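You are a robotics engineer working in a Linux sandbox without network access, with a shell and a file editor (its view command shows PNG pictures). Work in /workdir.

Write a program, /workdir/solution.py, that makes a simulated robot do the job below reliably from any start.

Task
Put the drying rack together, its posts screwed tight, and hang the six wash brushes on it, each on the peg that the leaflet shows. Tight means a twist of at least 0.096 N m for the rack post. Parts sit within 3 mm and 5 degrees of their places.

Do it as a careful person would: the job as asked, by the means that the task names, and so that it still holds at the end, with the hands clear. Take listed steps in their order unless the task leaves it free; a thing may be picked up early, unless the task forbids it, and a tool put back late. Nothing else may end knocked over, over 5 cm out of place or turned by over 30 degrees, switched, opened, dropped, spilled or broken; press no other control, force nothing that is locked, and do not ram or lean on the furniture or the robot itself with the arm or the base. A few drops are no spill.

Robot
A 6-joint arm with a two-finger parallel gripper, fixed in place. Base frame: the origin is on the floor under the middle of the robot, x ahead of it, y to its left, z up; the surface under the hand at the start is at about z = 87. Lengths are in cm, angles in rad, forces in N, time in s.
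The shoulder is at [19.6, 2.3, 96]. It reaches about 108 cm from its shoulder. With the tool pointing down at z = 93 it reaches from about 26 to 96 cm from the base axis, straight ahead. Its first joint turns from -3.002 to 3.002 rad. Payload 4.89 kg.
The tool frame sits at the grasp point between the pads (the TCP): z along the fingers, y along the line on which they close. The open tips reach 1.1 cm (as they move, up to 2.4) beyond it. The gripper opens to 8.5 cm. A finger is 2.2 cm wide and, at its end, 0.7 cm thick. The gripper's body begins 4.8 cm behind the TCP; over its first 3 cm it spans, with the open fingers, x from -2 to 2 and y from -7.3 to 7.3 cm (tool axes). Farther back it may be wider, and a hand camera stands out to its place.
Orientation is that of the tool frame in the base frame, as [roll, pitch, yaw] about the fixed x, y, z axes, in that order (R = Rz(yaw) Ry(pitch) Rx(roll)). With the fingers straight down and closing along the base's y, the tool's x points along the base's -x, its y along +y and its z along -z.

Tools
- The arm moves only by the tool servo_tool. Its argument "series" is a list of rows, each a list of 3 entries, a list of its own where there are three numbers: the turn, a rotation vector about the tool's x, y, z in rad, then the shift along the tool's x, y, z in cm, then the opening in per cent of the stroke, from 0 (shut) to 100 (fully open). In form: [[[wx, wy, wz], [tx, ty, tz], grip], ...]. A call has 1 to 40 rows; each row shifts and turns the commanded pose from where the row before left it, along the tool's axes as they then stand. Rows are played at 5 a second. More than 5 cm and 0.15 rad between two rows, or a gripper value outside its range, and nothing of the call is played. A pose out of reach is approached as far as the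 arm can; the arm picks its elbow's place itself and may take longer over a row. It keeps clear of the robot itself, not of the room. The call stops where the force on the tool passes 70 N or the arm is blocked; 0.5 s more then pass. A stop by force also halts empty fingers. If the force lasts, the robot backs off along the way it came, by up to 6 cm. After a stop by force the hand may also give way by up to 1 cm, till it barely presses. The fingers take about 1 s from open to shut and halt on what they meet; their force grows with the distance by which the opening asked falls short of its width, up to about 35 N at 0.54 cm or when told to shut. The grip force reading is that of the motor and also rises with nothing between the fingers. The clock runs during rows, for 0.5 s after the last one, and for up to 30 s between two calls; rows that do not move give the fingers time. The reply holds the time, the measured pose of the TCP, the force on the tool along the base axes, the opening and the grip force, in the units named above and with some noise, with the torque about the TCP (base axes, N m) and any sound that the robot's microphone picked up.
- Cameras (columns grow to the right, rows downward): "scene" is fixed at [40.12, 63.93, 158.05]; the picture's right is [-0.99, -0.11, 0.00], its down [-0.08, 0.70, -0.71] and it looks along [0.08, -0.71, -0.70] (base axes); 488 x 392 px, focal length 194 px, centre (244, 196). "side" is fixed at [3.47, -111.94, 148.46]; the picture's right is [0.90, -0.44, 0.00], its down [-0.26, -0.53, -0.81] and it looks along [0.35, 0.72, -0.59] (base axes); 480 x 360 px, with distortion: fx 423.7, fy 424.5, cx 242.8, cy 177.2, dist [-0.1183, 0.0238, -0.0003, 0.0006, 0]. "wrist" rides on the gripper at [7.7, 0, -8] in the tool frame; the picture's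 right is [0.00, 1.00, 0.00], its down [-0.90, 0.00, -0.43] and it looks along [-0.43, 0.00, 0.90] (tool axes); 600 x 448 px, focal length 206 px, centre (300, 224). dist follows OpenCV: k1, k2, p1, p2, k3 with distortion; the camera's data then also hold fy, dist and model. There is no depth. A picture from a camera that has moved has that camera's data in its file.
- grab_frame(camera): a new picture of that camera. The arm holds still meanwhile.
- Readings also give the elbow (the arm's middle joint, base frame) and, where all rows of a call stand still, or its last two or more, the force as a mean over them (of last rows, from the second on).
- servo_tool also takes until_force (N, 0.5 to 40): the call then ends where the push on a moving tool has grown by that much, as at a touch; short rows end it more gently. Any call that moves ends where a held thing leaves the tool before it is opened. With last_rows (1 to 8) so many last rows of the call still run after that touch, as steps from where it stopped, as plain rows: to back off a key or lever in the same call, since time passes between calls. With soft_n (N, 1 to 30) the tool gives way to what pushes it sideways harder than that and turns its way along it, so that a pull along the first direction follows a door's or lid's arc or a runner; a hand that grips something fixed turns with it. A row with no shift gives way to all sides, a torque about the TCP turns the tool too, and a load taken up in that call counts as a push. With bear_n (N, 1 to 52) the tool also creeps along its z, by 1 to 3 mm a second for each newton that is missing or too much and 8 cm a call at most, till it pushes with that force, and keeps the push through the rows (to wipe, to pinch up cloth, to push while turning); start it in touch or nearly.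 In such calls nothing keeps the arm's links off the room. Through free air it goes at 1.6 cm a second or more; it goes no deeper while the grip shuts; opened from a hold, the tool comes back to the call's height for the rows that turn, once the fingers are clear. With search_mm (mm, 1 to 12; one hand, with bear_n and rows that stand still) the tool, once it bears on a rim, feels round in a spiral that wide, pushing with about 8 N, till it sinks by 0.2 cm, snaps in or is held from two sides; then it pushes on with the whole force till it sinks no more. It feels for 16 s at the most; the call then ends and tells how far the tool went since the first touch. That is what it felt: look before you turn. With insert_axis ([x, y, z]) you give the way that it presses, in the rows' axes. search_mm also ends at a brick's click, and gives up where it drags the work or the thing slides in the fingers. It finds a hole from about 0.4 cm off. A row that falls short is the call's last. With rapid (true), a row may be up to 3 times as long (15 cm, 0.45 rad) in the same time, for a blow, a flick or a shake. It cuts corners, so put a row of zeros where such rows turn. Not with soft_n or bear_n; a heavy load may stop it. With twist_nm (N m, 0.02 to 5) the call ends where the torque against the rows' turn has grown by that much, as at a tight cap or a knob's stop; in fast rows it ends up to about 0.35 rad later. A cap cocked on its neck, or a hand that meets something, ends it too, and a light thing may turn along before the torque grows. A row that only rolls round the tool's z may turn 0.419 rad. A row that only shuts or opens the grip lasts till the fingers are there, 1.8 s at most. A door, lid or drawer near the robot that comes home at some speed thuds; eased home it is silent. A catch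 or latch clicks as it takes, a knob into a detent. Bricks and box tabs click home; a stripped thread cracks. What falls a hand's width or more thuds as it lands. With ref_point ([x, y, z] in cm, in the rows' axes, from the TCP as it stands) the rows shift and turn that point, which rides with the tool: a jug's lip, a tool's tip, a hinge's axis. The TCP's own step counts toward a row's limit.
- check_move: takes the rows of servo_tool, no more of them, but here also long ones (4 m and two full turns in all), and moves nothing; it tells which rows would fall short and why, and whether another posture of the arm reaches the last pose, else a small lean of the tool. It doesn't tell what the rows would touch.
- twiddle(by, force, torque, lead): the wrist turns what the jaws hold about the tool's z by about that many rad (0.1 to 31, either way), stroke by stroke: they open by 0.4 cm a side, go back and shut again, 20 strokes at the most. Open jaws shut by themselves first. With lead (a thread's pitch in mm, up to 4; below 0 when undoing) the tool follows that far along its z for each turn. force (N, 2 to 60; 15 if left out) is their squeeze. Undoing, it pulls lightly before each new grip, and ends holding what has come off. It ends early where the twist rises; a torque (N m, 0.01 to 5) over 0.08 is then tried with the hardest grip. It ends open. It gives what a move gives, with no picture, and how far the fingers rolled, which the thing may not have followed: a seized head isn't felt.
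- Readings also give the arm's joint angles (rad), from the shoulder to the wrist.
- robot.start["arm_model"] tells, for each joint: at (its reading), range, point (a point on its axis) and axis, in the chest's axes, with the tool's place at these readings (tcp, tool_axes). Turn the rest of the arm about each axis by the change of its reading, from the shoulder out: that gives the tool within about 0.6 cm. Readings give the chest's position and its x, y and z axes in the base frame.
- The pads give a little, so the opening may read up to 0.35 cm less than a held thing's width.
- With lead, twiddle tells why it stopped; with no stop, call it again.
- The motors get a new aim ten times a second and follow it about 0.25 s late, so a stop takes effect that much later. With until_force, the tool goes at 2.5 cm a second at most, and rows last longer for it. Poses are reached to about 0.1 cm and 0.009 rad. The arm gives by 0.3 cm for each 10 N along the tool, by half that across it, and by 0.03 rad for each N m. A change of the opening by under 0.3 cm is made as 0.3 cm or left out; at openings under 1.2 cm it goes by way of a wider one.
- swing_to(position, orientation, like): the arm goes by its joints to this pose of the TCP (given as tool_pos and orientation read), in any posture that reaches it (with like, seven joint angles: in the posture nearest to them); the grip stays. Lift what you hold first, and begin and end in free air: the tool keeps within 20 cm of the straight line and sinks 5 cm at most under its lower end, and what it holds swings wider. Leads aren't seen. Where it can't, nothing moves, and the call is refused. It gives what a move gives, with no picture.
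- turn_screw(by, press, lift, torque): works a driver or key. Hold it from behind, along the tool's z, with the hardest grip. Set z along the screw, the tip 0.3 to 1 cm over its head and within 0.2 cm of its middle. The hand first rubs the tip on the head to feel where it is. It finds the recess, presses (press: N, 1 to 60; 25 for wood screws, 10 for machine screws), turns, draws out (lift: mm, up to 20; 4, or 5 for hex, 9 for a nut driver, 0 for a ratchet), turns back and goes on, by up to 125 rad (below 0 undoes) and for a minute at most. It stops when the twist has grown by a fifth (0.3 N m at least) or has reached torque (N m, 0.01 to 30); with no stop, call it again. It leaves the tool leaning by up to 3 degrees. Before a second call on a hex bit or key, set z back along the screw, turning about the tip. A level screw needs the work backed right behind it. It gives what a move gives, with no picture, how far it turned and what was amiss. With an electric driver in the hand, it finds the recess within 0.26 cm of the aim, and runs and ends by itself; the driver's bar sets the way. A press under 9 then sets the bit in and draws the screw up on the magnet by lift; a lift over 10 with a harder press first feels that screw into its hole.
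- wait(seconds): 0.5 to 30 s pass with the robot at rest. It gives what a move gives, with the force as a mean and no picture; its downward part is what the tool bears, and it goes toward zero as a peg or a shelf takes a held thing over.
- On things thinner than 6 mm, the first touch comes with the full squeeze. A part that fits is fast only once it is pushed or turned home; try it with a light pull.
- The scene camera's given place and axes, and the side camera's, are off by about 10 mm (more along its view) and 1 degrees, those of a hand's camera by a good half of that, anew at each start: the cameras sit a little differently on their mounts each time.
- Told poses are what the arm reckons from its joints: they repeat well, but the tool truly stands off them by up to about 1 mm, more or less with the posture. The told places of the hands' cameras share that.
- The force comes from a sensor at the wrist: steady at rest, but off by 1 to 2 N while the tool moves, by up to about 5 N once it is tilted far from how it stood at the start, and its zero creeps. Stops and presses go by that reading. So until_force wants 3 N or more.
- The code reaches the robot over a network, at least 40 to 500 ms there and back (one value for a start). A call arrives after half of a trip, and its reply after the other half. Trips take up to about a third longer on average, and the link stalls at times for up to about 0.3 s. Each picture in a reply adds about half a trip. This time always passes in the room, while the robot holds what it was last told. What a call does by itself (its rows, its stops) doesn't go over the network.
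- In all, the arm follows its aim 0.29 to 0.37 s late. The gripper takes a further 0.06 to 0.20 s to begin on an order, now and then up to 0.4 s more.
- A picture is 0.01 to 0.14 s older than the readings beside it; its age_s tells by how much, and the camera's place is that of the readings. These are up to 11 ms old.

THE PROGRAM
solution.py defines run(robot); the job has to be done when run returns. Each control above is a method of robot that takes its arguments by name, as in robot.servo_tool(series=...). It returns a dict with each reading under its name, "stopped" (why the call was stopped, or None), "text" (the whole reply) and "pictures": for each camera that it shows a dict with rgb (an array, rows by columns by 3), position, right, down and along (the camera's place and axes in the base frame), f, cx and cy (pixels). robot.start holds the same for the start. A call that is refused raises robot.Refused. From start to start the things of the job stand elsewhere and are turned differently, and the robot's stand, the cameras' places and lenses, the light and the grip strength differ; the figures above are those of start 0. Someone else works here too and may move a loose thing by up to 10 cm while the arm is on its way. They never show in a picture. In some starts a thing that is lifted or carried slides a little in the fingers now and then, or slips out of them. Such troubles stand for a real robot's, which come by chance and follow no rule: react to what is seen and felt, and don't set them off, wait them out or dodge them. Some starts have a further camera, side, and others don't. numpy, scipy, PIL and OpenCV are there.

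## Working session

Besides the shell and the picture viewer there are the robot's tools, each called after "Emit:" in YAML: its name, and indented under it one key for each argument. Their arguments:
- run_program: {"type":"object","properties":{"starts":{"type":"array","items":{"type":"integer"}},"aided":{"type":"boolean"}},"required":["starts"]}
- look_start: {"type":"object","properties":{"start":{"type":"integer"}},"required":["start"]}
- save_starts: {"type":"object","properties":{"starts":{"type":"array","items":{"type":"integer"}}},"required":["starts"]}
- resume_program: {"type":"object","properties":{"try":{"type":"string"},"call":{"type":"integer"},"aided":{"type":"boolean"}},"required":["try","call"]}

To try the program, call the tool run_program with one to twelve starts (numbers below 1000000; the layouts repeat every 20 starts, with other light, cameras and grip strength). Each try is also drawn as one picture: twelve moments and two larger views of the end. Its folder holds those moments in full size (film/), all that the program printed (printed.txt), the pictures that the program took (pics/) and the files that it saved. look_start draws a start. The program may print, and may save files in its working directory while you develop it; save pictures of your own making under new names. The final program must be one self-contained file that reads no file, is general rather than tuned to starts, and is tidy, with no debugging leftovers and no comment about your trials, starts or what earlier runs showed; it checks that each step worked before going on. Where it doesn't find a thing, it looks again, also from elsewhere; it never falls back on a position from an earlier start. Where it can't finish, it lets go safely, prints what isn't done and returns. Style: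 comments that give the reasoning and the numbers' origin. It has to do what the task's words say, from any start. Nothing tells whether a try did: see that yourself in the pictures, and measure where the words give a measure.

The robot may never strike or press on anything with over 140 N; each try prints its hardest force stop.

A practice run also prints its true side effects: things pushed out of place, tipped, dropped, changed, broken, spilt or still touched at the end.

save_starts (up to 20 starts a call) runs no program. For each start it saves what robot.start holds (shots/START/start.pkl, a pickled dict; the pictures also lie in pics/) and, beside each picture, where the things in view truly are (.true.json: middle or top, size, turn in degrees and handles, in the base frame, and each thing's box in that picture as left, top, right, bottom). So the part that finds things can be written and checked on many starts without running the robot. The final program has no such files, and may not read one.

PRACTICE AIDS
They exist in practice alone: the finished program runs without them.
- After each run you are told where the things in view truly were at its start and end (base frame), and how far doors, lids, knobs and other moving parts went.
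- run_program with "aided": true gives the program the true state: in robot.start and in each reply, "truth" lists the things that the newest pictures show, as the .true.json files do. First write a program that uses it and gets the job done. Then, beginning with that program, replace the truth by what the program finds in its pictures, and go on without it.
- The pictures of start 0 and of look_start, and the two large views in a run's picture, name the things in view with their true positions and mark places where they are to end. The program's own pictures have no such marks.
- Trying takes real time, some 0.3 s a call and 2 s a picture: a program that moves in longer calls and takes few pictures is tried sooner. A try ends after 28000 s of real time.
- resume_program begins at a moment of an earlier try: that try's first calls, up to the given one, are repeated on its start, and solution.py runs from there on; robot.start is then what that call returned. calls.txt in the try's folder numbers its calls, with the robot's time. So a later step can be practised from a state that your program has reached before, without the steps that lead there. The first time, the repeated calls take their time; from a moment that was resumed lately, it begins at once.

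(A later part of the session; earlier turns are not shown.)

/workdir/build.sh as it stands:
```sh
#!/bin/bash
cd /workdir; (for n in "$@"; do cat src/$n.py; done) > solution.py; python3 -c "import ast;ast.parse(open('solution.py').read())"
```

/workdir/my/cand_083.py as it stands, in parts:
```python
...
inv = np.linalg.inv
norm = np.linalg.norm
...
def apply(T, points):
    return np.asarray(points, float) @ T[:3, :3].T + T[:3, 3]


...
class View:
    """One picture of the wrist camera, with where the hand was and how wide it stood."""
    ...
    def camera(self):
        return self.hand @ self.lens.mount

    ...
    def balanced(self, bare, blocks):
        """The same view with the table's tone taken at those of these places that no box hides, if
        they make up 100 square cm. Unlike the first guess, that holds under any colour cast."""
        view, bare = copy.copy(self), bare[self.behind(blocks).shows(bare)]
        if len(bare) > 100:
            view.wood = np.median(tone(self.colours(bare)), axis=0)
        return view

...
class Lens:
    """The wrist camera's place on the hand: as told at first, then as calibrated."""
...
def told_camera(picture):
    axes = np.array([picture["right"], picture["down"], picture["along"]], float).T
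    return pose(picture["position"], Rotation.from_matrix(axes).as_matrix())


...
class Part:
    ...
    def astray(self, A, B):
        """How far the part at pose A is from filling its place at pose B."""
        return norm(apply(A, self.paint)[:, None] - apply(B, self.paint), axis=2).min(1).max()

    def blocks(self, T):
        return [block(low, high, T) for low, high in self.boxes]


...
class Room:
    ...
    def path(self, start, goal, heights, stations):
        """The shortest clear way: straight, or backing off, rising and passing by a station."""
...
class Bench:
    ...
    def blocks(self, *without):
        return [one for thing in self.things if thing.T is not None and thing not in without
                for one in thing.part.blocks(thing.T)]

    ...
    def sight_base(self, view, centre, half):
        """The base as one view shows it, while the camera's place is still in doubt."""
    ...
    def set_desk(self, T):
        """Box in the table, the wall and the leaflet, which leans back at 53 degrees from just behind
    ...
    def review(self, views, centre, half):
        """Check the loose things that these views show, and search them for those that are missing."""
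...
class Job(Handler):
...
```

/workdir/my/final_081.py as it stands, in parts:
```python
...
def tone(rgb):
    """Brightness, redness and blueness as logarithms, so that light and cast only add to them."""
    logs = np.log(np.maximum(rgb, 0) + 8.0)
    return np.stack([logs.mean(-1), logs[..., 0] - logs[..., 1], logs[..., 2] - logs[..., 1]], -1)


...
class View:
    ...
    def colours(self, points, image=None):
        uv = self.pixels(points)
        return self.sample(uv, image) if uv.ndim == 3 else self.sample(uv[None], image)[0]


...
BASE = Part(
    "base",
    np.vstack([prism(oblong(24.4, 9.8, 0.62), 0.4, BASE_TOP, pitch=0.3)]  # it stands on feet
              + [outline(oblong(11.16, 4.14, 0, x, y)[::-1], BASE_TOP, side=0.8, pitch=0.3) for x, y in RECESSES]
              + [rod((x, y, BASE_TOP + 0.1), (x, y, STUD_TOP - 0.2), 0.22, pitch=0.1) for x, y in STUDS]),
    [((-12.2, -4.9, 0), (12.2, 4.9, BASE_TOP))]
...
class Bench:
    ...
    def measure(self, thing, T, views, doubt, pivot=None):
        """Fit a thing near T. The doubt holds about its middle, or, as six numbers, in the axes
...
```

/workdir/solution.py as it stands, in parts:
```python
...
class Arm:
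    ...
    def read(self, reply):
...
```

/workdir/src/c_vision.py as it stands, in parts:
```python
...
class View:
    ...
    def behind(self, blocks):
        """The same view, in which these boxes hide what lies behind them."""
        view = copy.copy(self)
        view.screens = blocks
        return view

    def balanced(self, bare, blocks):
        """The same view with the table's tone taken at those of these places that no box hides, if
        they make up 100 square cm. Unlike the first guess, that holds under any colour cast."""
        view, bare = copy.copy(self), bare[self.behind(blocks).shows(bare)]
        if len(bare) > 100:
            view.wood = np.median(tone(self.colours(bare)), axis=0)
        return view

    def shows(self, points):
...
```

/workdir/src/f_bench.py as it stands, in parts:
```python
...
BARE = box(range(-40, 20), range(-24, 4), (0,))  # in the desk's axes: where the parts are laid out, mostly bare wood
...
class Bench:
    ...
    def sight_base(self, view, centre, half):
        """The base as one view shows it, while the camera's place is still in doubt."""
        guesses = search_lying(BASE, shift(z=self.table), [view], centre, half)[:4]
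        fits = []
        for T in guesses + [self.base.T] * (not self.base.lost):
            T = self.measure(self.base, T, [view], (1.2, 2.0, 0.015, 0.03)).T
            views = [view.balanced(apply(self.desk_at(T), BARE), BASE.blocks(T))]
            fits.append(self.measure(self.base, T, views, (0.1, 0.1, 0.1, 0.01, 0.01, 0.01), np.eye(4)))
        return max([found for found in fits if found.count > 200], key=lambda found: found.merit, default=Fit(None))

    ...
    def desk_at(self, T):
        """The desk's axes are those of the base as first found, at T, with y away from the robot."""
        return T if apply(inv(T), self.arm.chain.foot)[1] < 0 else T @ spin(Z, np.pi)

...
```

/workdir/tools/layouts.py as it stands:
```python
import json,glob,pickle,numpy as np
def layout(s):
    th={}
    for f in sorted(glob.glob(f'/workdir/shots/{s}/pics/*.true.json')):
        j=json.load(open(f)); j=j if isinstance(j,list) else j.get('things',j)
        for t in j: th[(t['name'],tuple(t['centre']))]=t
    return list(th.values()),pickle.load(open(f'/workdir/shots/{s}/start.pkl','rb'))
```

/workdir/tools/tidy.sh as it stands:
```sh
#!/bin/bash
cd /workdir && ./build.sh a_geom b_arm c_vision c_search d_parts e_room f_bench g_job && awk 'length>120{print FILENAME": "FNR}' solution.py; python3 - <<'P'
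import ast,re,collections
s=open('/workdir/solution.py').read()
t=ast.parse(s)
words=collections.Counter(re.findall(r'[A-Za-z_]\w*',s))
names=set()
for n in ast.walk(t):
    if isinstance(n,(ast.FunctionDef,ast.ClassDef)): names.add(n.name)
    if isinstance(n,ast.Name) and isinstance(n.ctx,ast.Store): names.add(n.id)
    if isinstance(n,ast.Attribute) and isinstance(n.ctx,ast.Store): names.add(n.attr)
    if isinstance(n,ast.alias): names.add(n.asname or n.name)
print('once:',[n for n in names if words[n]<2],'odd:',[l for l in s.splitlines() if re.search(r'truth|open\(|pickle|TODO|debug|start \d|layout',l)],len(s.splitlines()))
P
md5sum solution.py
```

```bash
cd /workdir && cat > tools/t145.py <<'EOF'
"""New sight_base on the recorded sweeps of all starts; new survey on the recorded survey views."""
import sys,json,glob,pickle,cv2,numpy as np,os
from multiprocessing import Pool
sys.path.insert(0,'/workdir/my'); sys.path.insert(0,'/workdir/tools')
import cand_083 as S
from layouts import layout
cv2.setNumThreads(1)
CASTS={'none':(1,1,1),'orange':(1.12,0.94,0.82),'green':(0.88,1.05,0.92)}
def load(f,gain):
    j=json.load(open(f[:-4]+'.json')); j['rgb']=np.clip(cv2.imread(f)[...,::-1]*np.array(gain),0,255).astype(np.uint8); return j
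def job(d):
    class R: pass
    R.start=layout(d['n']%20)[1]
    b=S.Job(R); b.lens=S.Lens(d['told']); return b
def V(b,f,cast):
    p=load(f,CASTS[cast]); return S.View(p,S.told_camera(p)@S.inv(b.lens.told),8.5,b.lens)
def sweeps(a):
    f,cast=a; d=pickle.load(open(f,'rb')); out=[]
    for p in d['sweeps']:
        b=job(d); view=V(b,p,cast); eye,along=view.camera[:3,3],view.camera[:3,2]
        found=b.sight_base(view,eye+along*(b.table-eye[2])/along[2],45)
        off=99 if found.T is None else np.linalg.norm(found.T[:2,3]-d['desk'][:2,3])
        out.append((off<4,round(found.merit,2)))
    return d['n'],cast,out
def survey(a):
    f,cast=a; d=pickle.load(open(f,'rb')); b=job(d); b.lens.mount=d['mount']; b.lens.doubt_px=4
    b.set_desk(d['poses'][0])
    views=[V(b,p,cast).balanced(b.bare,b.blocks()) for p in d['survey']]
    b.review(views,S.apply(b.desk,(-12,-8,0)),36)
    bad=[]
    for i,x in enumerate(b.things[1:],1):
        same=[T for k,T in d['poses'].items() if b.things[k].part is x.part]
        if x.lost: bad.append(x.part.name+' unfound'+('' if i in d['poses'] else '(also by true pose)'))
        elif same and min(x.part.astray(x.T,T) for T in same)>0.5: bad.append(x.part.name+' OFF %.1f'%min(x.part.astray(x.T,T) for T in same))
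    return d['n'],cast,bad
if __name__=='__main__':
    files=sorted(glob.glob('/workdir/my/tone_*.pkl'))
    with Pool(2) as P:
        if sys.argv[1]=='sweeps':
            res=P.map(sweeps,[(f,c) for f in files for c in ('none','orange')])
            for c in ('none','orange'):
                r=[x for x in res if x[1]==c]
                print(c,'starts',len(r),'last sweep: true and over 0.55:',sum(o[-1][0] and o[-1][1]>0.55 for _,_,o in r),'lowest',sorted((o[-1][1],n) for n,_,o in r)[:6],
                      'highest false',sorted(((m,n) for n,_,o in r for t,m in o if not t),reverse=True)[:5])
        else:
            pick=[387,359,342,456,368,362,454,378,470,440,337,484]+list(range(345,357))
            for n,c,bad in P.imap(survey,[('/workdir/my/tone_%d.pkl'%n,c) for n in pick for c in CASTS]): print(n,c,bad or 'ok',flush=True)
EOF
export OMP_NUM_THREADS=1 OPENBLAS_NUM_THREADS=1; (python3 tools/t145.py sweeps; python3 tools/t145.py survey) > my/t145.txt 2>&1; cat my/t145.txt
```

```text
Still running in the background as job /tmp/bash_jobs.1000/42e64fe7872d (pid 22975).
```

```bash
cd /workdir && cat my/t145.txt | paste -sd'|' | fold -w 4000
```

```text
none starts 136 last sweep: true and over 0.55: 136 lowest [(np.float64(0.72), 387), (np.float64(0.72), 399), (np.float64(0.76), 347), (np.float64(0.76), 405), (np.float64(0.77), 362), (np.float64(0.77), 371)] highest false [(np.float64(0.33), 337), (np.float64(0.16), 337), (np.float64(0.14), 387), (np.float64(0.1), 311), (np.float64(0.07), 362)]|orange starts 136 last sweep: true and over 0.55: 135 lowest [(np.float64(0.27), 387), (np.float64(0.73), 319), (np.float64(0.73), 399), (np.float64(0.76), 347), (np.float64(0.77), 405), (np.float64(0.77), 419)] highest false [(np.float64(0.26), 337), (np.float64(0.2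), 311), (np.float64(0.08), 362), (np.float64(0.07), 362), (np.float64(0.06), 387)]|387 none ok|387 orange ok|387 green ok|359 none ok|359 orange ok|359 green ok|342 none ok|342 orange ok|342 green ok|456 none ok|456 orange ok|456 green ok|368 none ok|368 orange ok|368 green ok|362 none ok|362 orange ok|362 green ok|454 none ok|454 orange ok|454 green ok|378 none ['post unfound']|378 orange ['post unfound']|378 green ['post unfound']|470 none ok|470 orange ok|470 green ok|440 none ok|440 orange ok|440 green ok|337 none ['dish unfound']|337 orange ['dish unfound']|337 green ok|484 none ok|484 orange ok|484 green ok|345 none ok|345 orange ok|345 green ok|346 none ok|346 orange ok|346 green ok|347 none ['yellow brush unfound(also by true pose)', 'blue brush unfound(also by true pose)', 'white brush unfound']|347 orange ['post unfound', 'yellow brush unfound(also by true pose)', 'blue brush unfound(also by true pose)', 'white brush unfound']|347 green ['post unfound', 'yellow brush unfound(also by true pose)', 'blue brush unfound(also by true pose)', 'white brush unfound']|348 none ok|348 orange ok|348 green ok|349 none ok|349 orange ok|349 green ok|350 none ok|350 orange ok|350 green ok|351 none ok|351 orange ok|351 green ok|352 none ok|352 orange ok|352 green ok|353 none ok|353 orange ok|353 green ok|354 none ok|354 orange ok|354 green ok|355 none ok|355 orange ok|355 green ok|356 none ok|356 orange ok|356 green ok
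```

```bash
cd /workdir && cat > tools/t146.py <<'EOF'
import sys; sys.path.insert(0,'/workdir/tools')
from t145 import *
import final_081 as OLD
np.set_printoptions(precision=2,suppress=True,linewidth=200)
def old_survey(n):
    d=pickle.load(open('/workdir/my/tone_%d.pkl'%n,'rb'))
    class R: pass
    R.start=layout(n%20)[1]; out=[]
    for M in (OLD,S):
        b=M.Job(R); b.lens=M.Lens(d['told']); b.lens.mount=d['mount']; b.lens.doubt_px=4; b.set_desk(d['poses'][0])
        views=[]
        for f in d['survey']:
            p=load(f,(1,1,1)); v=M.View(p,M.told_camera(p)@M.inv(b.lens.told),8.5,b.lens)
            views.append(v if M is OLD else v.balanced(b.bare,b.blocks()))
        b.review(views,M.apply(b.desk,(-12,-8,0)),36)
        miss=[]
        for i,x in enumerate(b.things):
            if x.lost and i in d['poses']:
                f=b.measure(x,d['poses'][i],views,M.IN_PLANE); miss.append('%s s%.2f l%.2f'%(x.part.name,f.score,f.likeness))
            elif x.lost: miss.append(x.part.name)
        out.append(miss)
    return n,out
if __name__=='__main__':
    with Pool(2) as P:
        for n,o in P.imap(old_survey,[378,337,347]): print(n,'old',o[0],'new',o[1])
    d=pickle.load(open('/workdir/my/tone_387.pkl','rb'))
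    for c in ('none','orange'):
      for f in d['sweeps'][-1:]+d['cal']:
        b=job(d); v=V(b,f,c); r=b.sight_base(v,d['desk'][:3,3],20)
        w=v.balanced(S.apply(d['desk'],S.BARE),S.BASE.blocks(d['poses'][0])).wood
        print(c,f[-13:-10],'off %.1f s%.2f l%.2f'%(np.linalg.norm(r.T[:2,3]-d['desk'][:2,3]),r.score,r.likeness),'guess',v.wood,'table',w,'base',np.median(S.tone(v.colours(S.apply(r.T,S.BASE.paint))),0))
    f=d['sweeps'][-1]; cv2.imwrite('/workdir/my/m387.png',np.hstack([load(f,CASTS[c])['rgb'][...,::-1] for c in ('none','orange')]))
EOF
OMP_NUM_THREADS=1 OPENBLAS_NUM_THREADS=1 timeout 570 python3 tools/t146.py
```

```text
378 old ['post s0.00 l0.00'] new ['post s0.00 l0.00']
337 old ['dish s0.00 l0.00'] new ['dish s0.00 l0.00']
347 old ['yellow brush', 'blue brush', 'white brush s0.51 l0.98'] new ['yellow brush', 'blue brush', 'white brush s0.51 l0.99']
none 010 off 1.4 s0.80 l0.49 guess [ 4.7   0.17 -0.27] table [ 5.41  0.06 -0.3 ] base [ 4.82  0.03 -0.13]
none 013 off 1.2 s0.88 l0.80 guess [ 5.22  0.18 -0.33] table [ 5.35  0.12 -0.29] base [ 4.69  0.02 -0.12]
none 015 off 1.3 s0.93 l0.96 guess [ 5.24  0.17 -0.34] table [ 5.29  0.17 -0.34] base [ 4.67  0.02 -0.11]
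none 018 off 1.2 s0.92 l0.96 guess [ 5.14  0.2  -0.35] table [ 5.2   0.19 -0.34] base [ 4.76  0.02 -0.12]
none 021 off 1.2 s0.85 l0.80 guess [ 5.22  0.19 -0.34] table [ 5.36  0.11 -0.3 ] base [ 4.74  0.02 -0.12]
none 023 off 1.0 s0.88 l0.63 guess [ 5.18  0.2  -0.35] table [ 5.37  0.08 -0.3 ] base [ 4.6   0.02 -0.12]
none 026 off 1.1 s0.91 l0.92 guess [ 5.22  0.2  -0.35] table [ 5.32  0.13 -0.33] base [ 4.69  0.02 -0.12]
none 028 off 1.0 s0.90 l0.83 guess [ 5.23  0.19 -0.33] table [ 5.33  0.12 -0.3 ] base [ 4.67  0.02 -0.11]
none 031 off 1.1 s0.83 l0.68 guess [ 5.25  0.17 -0.32] table [ 5.38  0.1  -0.29] base [ 4.64  0.03 -0.12]
orange 010 off 4.0 s0.50 l0.38 guess [ 4.99  0.27 -0.35] table [ 5.33  0.13 -0.43] base [ 4.77  0.2  -0.25]
orange 013 off 1.2 s0.88 l0.52 guess [ 5.23  0.22 -0.41] table [ 5.27  0.21 -0.42] base [ 4.64  0.19 -0.24]
orange 015 off 1.3 s0.93 l0.73 guess [ 5.21  0.23 -0.44] table [ 5.21  0.25 -0.47] base [ 4.62  0.18 -0.24]
orange 018 off 1.2 s0.92 l0.92 guess [ 5.16  0.23 -0.44] table [ 5.15  0.31 -0.47] base [ 4.72  0.19 -0.24]
orange 021 off 1.2 s0.84 l0.51 guess [ 5.22  0.22 -0.41] table [ 5.28  0.21 -0.43] base [ 4.7   0.19 -0.24]
orange 023 off 1.0 s0.88 l0.46 guess [ 5.14  0.21 -0.42] table [ 5.3   0.18 -0.43] base [ 4.55  0.19 -0.24]
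orange 026 off 1.1 s0.91 l0.69 guess [ 5.16  0.22 -0.42] table [ 5.24  0.22 -0.46] base [ 4.64  0.18 -0.25]
orange 028 off 1.0 s0.90 l0.59 guess [ 5.18  0.21 -0.41] table [ 5.25  0.21 -0.43] base [ 4.62  0.19 -0.24]
orange 031 off 1.1 s0.83 l0.42 guess [ 5.24  0.21 -0.41] table [ 5.3   0.19 -0.42] base [ 4.6   0.19 -0.24]
```

View /workdir/my/m387.png

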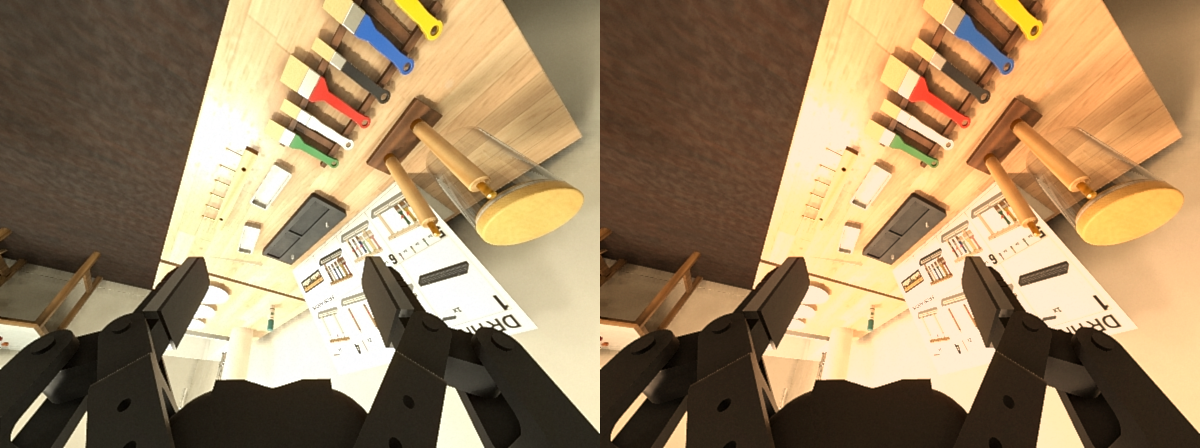

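```bash
cd /workdir && python3 - <<'EOF'
def sub(path, old, new):
    s=open(path).read(); assert s.count(old)==1,(path,old,s.count(old)); open(path,'w').write(s.replace(old,new))
sub('src/c_vision.py','''    def balanced(self, bare, blocks):
        """The same view with the table's tone taken at those of these places that no box hides, if
        they make up 100 square cm. Unlike the first guess, that holds under any colour cast."""
        view, bare = copy.copy(self), bare[self.behind(blocks).shows(bare)]
        if len(bare) > 100:
            view.wood = np.median(tone(self.colours(bare)), axis=0)
        return view
''','''    def balanced(self, bare, blocks, brightest=255):
        """The same view with the table's tone taken at those of these places that no box hides, if
        they make up 100 square cm. Unlike the first guess, that holds under any colour cast."""
        view, rgb = copy.copy(self), self.colours(bare)[self.behind(blocks).shows(bare)]
        if len(rgb) > 100:
            level = rgb.max(1)
            view.wood = np.median(tone(rgb[level <= max(brightest, np.percentile(level, 15))]), axis=0)
        return view
'''.replace('level','peak'))
sub('src/f_bench.py','''            views = [view.balanced(apply(self.desk_at(T), BARE), BASE.blocks(T))]
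''','''            # Glare burns the red out of the table, but not out of the dark base: so leave such pixels out.
            views = [view.balanced(apply(self.desk_at(T), BARE), BASE.blocks(T), 240)]
''')
EOF
tools/tidy.sh; cp solution.py my/cand_083.py; cp my/final_081.py solution.py
export OMP_NUM_THREADS=1 OPENBLAS_NUM_THREADS=1
(python3 tools/t146.py | tail -18; python3 tools/t144.py | awk '{k=$10; m=$NF; if(k=="TRUE"){if(lo==""||m<lo)lo=m; t++} else {if(m>hi)hi=m; f++}} END{print "483: true",t,"lowest",lo,"false",f,"highest",hi}'; python3 tools/t145.py sweeps) > my/t146.txt 2>&1; cat my/t146.txt
```

```text
once: [] odd: [] 2172
75c310ce19015f60d660572b6ac237f3  solution.py
none 010 off 1.4 s0.80 l0.76 guess [ 4.7   0.17 -0.27] table [ 5.41  0.06 -0.3 ] base [ 4.82  0.03 -0.13]
none 013 off 1.2 s0.88 l0.93 guess [ 5.22  0.18 -0.33] table [ 5.35  0.12 -0.29] base [ 4.69  0.02 -0.12]
none 015 off 1.3 s0.93 l0.91 guess [ 5.24  0.17 -0.34] table [ 5.29  0.17 -0.34] base [ 4.67  0.02 -0.11]
none 018 off 1.2 s0.92 l0.88 guess [ 5.14  0.2  -0.35] table [ 5.2   0.19 -0.34] base [ 4.76  0.02 -0.12]
none 021 off 1.2 s0.85 l0.92 guess [ 5.22  0.19 -0.34] table [ 5.36  0.11 -0.3 ] base [ 4.74  0.02 -0.12]
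none 023 off 1.0 s0.88 l0.89 guess [ 5.18  0.2  -0.35] table [ 5.37  0.08 -0.3 ] base [ 4.6   0.02 -0.12]
none 026 off 1.1 s0.91 l0.77 guess [ 5.22  0.2  -0.35] table [ 5.32  0.13 -0.33] base [ 4.69  0.02 -0.12]
none 028 off 1.0 s0.90 l0.90 guess [ 5.23  0.19 -0.33] table [ 5.33  0.12 -0.3 ] base [ 4.67  0.02 -0.11]
none 031 off 1.1 s0.83 l0.95 guess [ 5.25  0.17 -0.32] table [ 5.38  0.1  -0.29] base [ 4.64  0.03 -0.12]
orange 010 off 1.3 s0.79 l0.64 guess [ 4.99  0.27 -0.35] table [ 5.33  0.13 -0.43] base [ 4.77  0.2  -0.25]
orange 013 off 1.2 s0.88 l0.83 guess [ 5.23  0.22 -0.41] table [ 5.27  0.21 -0.42] base [ 4.64  0.19 -0.24]
orange 015 off 1.3 s0.93 l0.86 guess [ 5.21  0.23 -0.44] table [ 5.21  0.25 -0.47] base [ 4.62  0.18 -0.24]
orange 018 off 1.2 s0.92 l0.79 guess [ 5.16  0.23 -0.44] table [ 5.15  0.31 -0.47] base [ 4.72  0.19 -0.24]
orange 021 off 1.2 s0.84 l0.75 guess [ 5.22  0.22 -0.41] table [ 5.28  0.21 -0.43] base [ 4.7   0.19 -0.24]
orange 023 off 1.0 s0.88 l0.85 guess [ 5.14  0.21 -0.42] table [ 5.3   0.18 -0.43] base [ 4.55  0.19 -0.24]
orange 026 off 1.1 s0.91 l0.66 guess [ 5.16  0.22 -0.42] table [ 5.24  0.22 -0.46] base [ 4.64  0.18 -0.25]
orange 028 off 1.0 s0.90 l0.85 guess [ 5.18  0.21 -0.41] table [ 5.25  0.21 -0.43] base [ 4.62  0.19 -0.24]
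orange 031 off 1.1 s0.83 l0.88 guess [ 5.24  0.21 -0.41] table [ 5.3   0.19 -0.42] base [ 4.6   0.19 -0.24]
483: true 15 lowest 0.73 false 46 highest 0.39
none starts 136 last sweep: true and over 0.55: 136 lowest [(np.float64(0.72), 399), (np.float64(0.76), 347), (np.float64(0.76), 405), (np.float64(0.77), 362), (np.float64(0.77), 371), (np.float64(0.77), 447)] highest false [(np.float64(0.37), 337), (np.float64(0.14), 387), (np.float64(0.12), 337), (np.float64(0.1), 311), (np.float64(0.07), 362)]
orange starts 136 last sweep: true and over 0.55: 136 lowest [(np.float64(0.73), 319), (np.float64(0.73), 399), (np.float64(0.76), 347), (np.float64(0.77), 405), (np.float64(0.77), 419), (np.float64(0.77), 466)] highest false [(np.float64(0.29), 337), (np.float64(0.2), 311), (np.float64(0.08), 362), (np.float64(0.07), 362), (np.float64(0.06), 387)]
```

```bash
cd /workdir && tools/tidy.sh && cp solution.py my/final_083.py && rm -rf my/src_083 && cp -r src my/src_083 && diff my/final_081.py solution.py
```

```text
once: [] odd: [] 2172
75c310ce19015f60d660572b6ac237f3  solution.py
320c320
<         # Light wood is about 1.2 times as red, and 0.7 times as blue, as it is green.
---
>         # A first guess at the table's tone: light wood is about 1.2 times as red, and 0.7 times as blue, as green.
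357a358,366
>     def balanced(self, bare, blocks, brightest=255):
>         """The same view with the table's tone taken at those of these places that no box hides, if
>         they make up 100 square cm. Unlike the first guess, that holds under any colour cast."""
>         view, rgb = copy.copy(self), self.colours(bare)[self.behind(blocks).shows(bare)]
>         if len(rgb) > 100:
>             peak = rgb.max(1)
>             view.wood = np.median(tone(rgb[peak <= max(brightest, np.percentile(peak, 15))]), axis=0)
>         return view
> 
1116a1126
> BARE = box(range(-40, 20), range(-24, 4), (0,))  # in the desk's axes: where the parts are laid out, mostly bare wood
1153c1163
<         self.desk, self.base.lost = shift(z=TABLE), True
---
>         self.desk, self.bare, self.base.lost = shift(z=TABLE), None, True
1214c1224,1225
<         return View(picture, hand, self.arm.width, self.lens)
---
>         view = View(picture, hand, self.arm.width, self.lens)
>         return view if self.bare is None else view.balanced(self.bare, self.blocks())
1316c1327,1329
<             fits.append(self.measure(self.base, T, [view], (0.1, 0.1, 0.1, 0.01, 0.01, 0.01), np.eye(4)))
---
>             # Glare burns the red out of the table, but not out of the dark base: so leave such pixels out.
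>             views = [view.balanced(apply(self.desk_at(T), BARE), BASE.blocks(T), 240)]
>             fits.append(self.measure(self.base, T, views, (0.1, 0.1, 0.1, 0.01, 0.01, 0.01), np.eye(4)))
1346a1360,1363
>     def desk_at(self, T):
>         """The desk's axes are those of the base as first found, at T, with y away from the robot."""
>         return T if apply(inv(T), self.arm.chain.foot)[1] < 0 else T @ spin(Z, np.pi)
> 
1348,1349c1365
<         """The desk's axes are those of the base as first found, at T, with y away from the robot.
<         Box in the table, the wall and the leaflet, which leans back at 53 degrees from just behind
---
>         """Box in the table, the wall and the leaflet, which leans back at 53 degrees from just behind
1352c1368,1369
<         self.desk = desk = T if apply(inv(T), self.arm.chain.foot)[1] < 0 else T @ spin(Z, np.pi)
---
>         self.desk = desk = self.desk_at(T)
>         self.bare = apply(desk, BARE)
```

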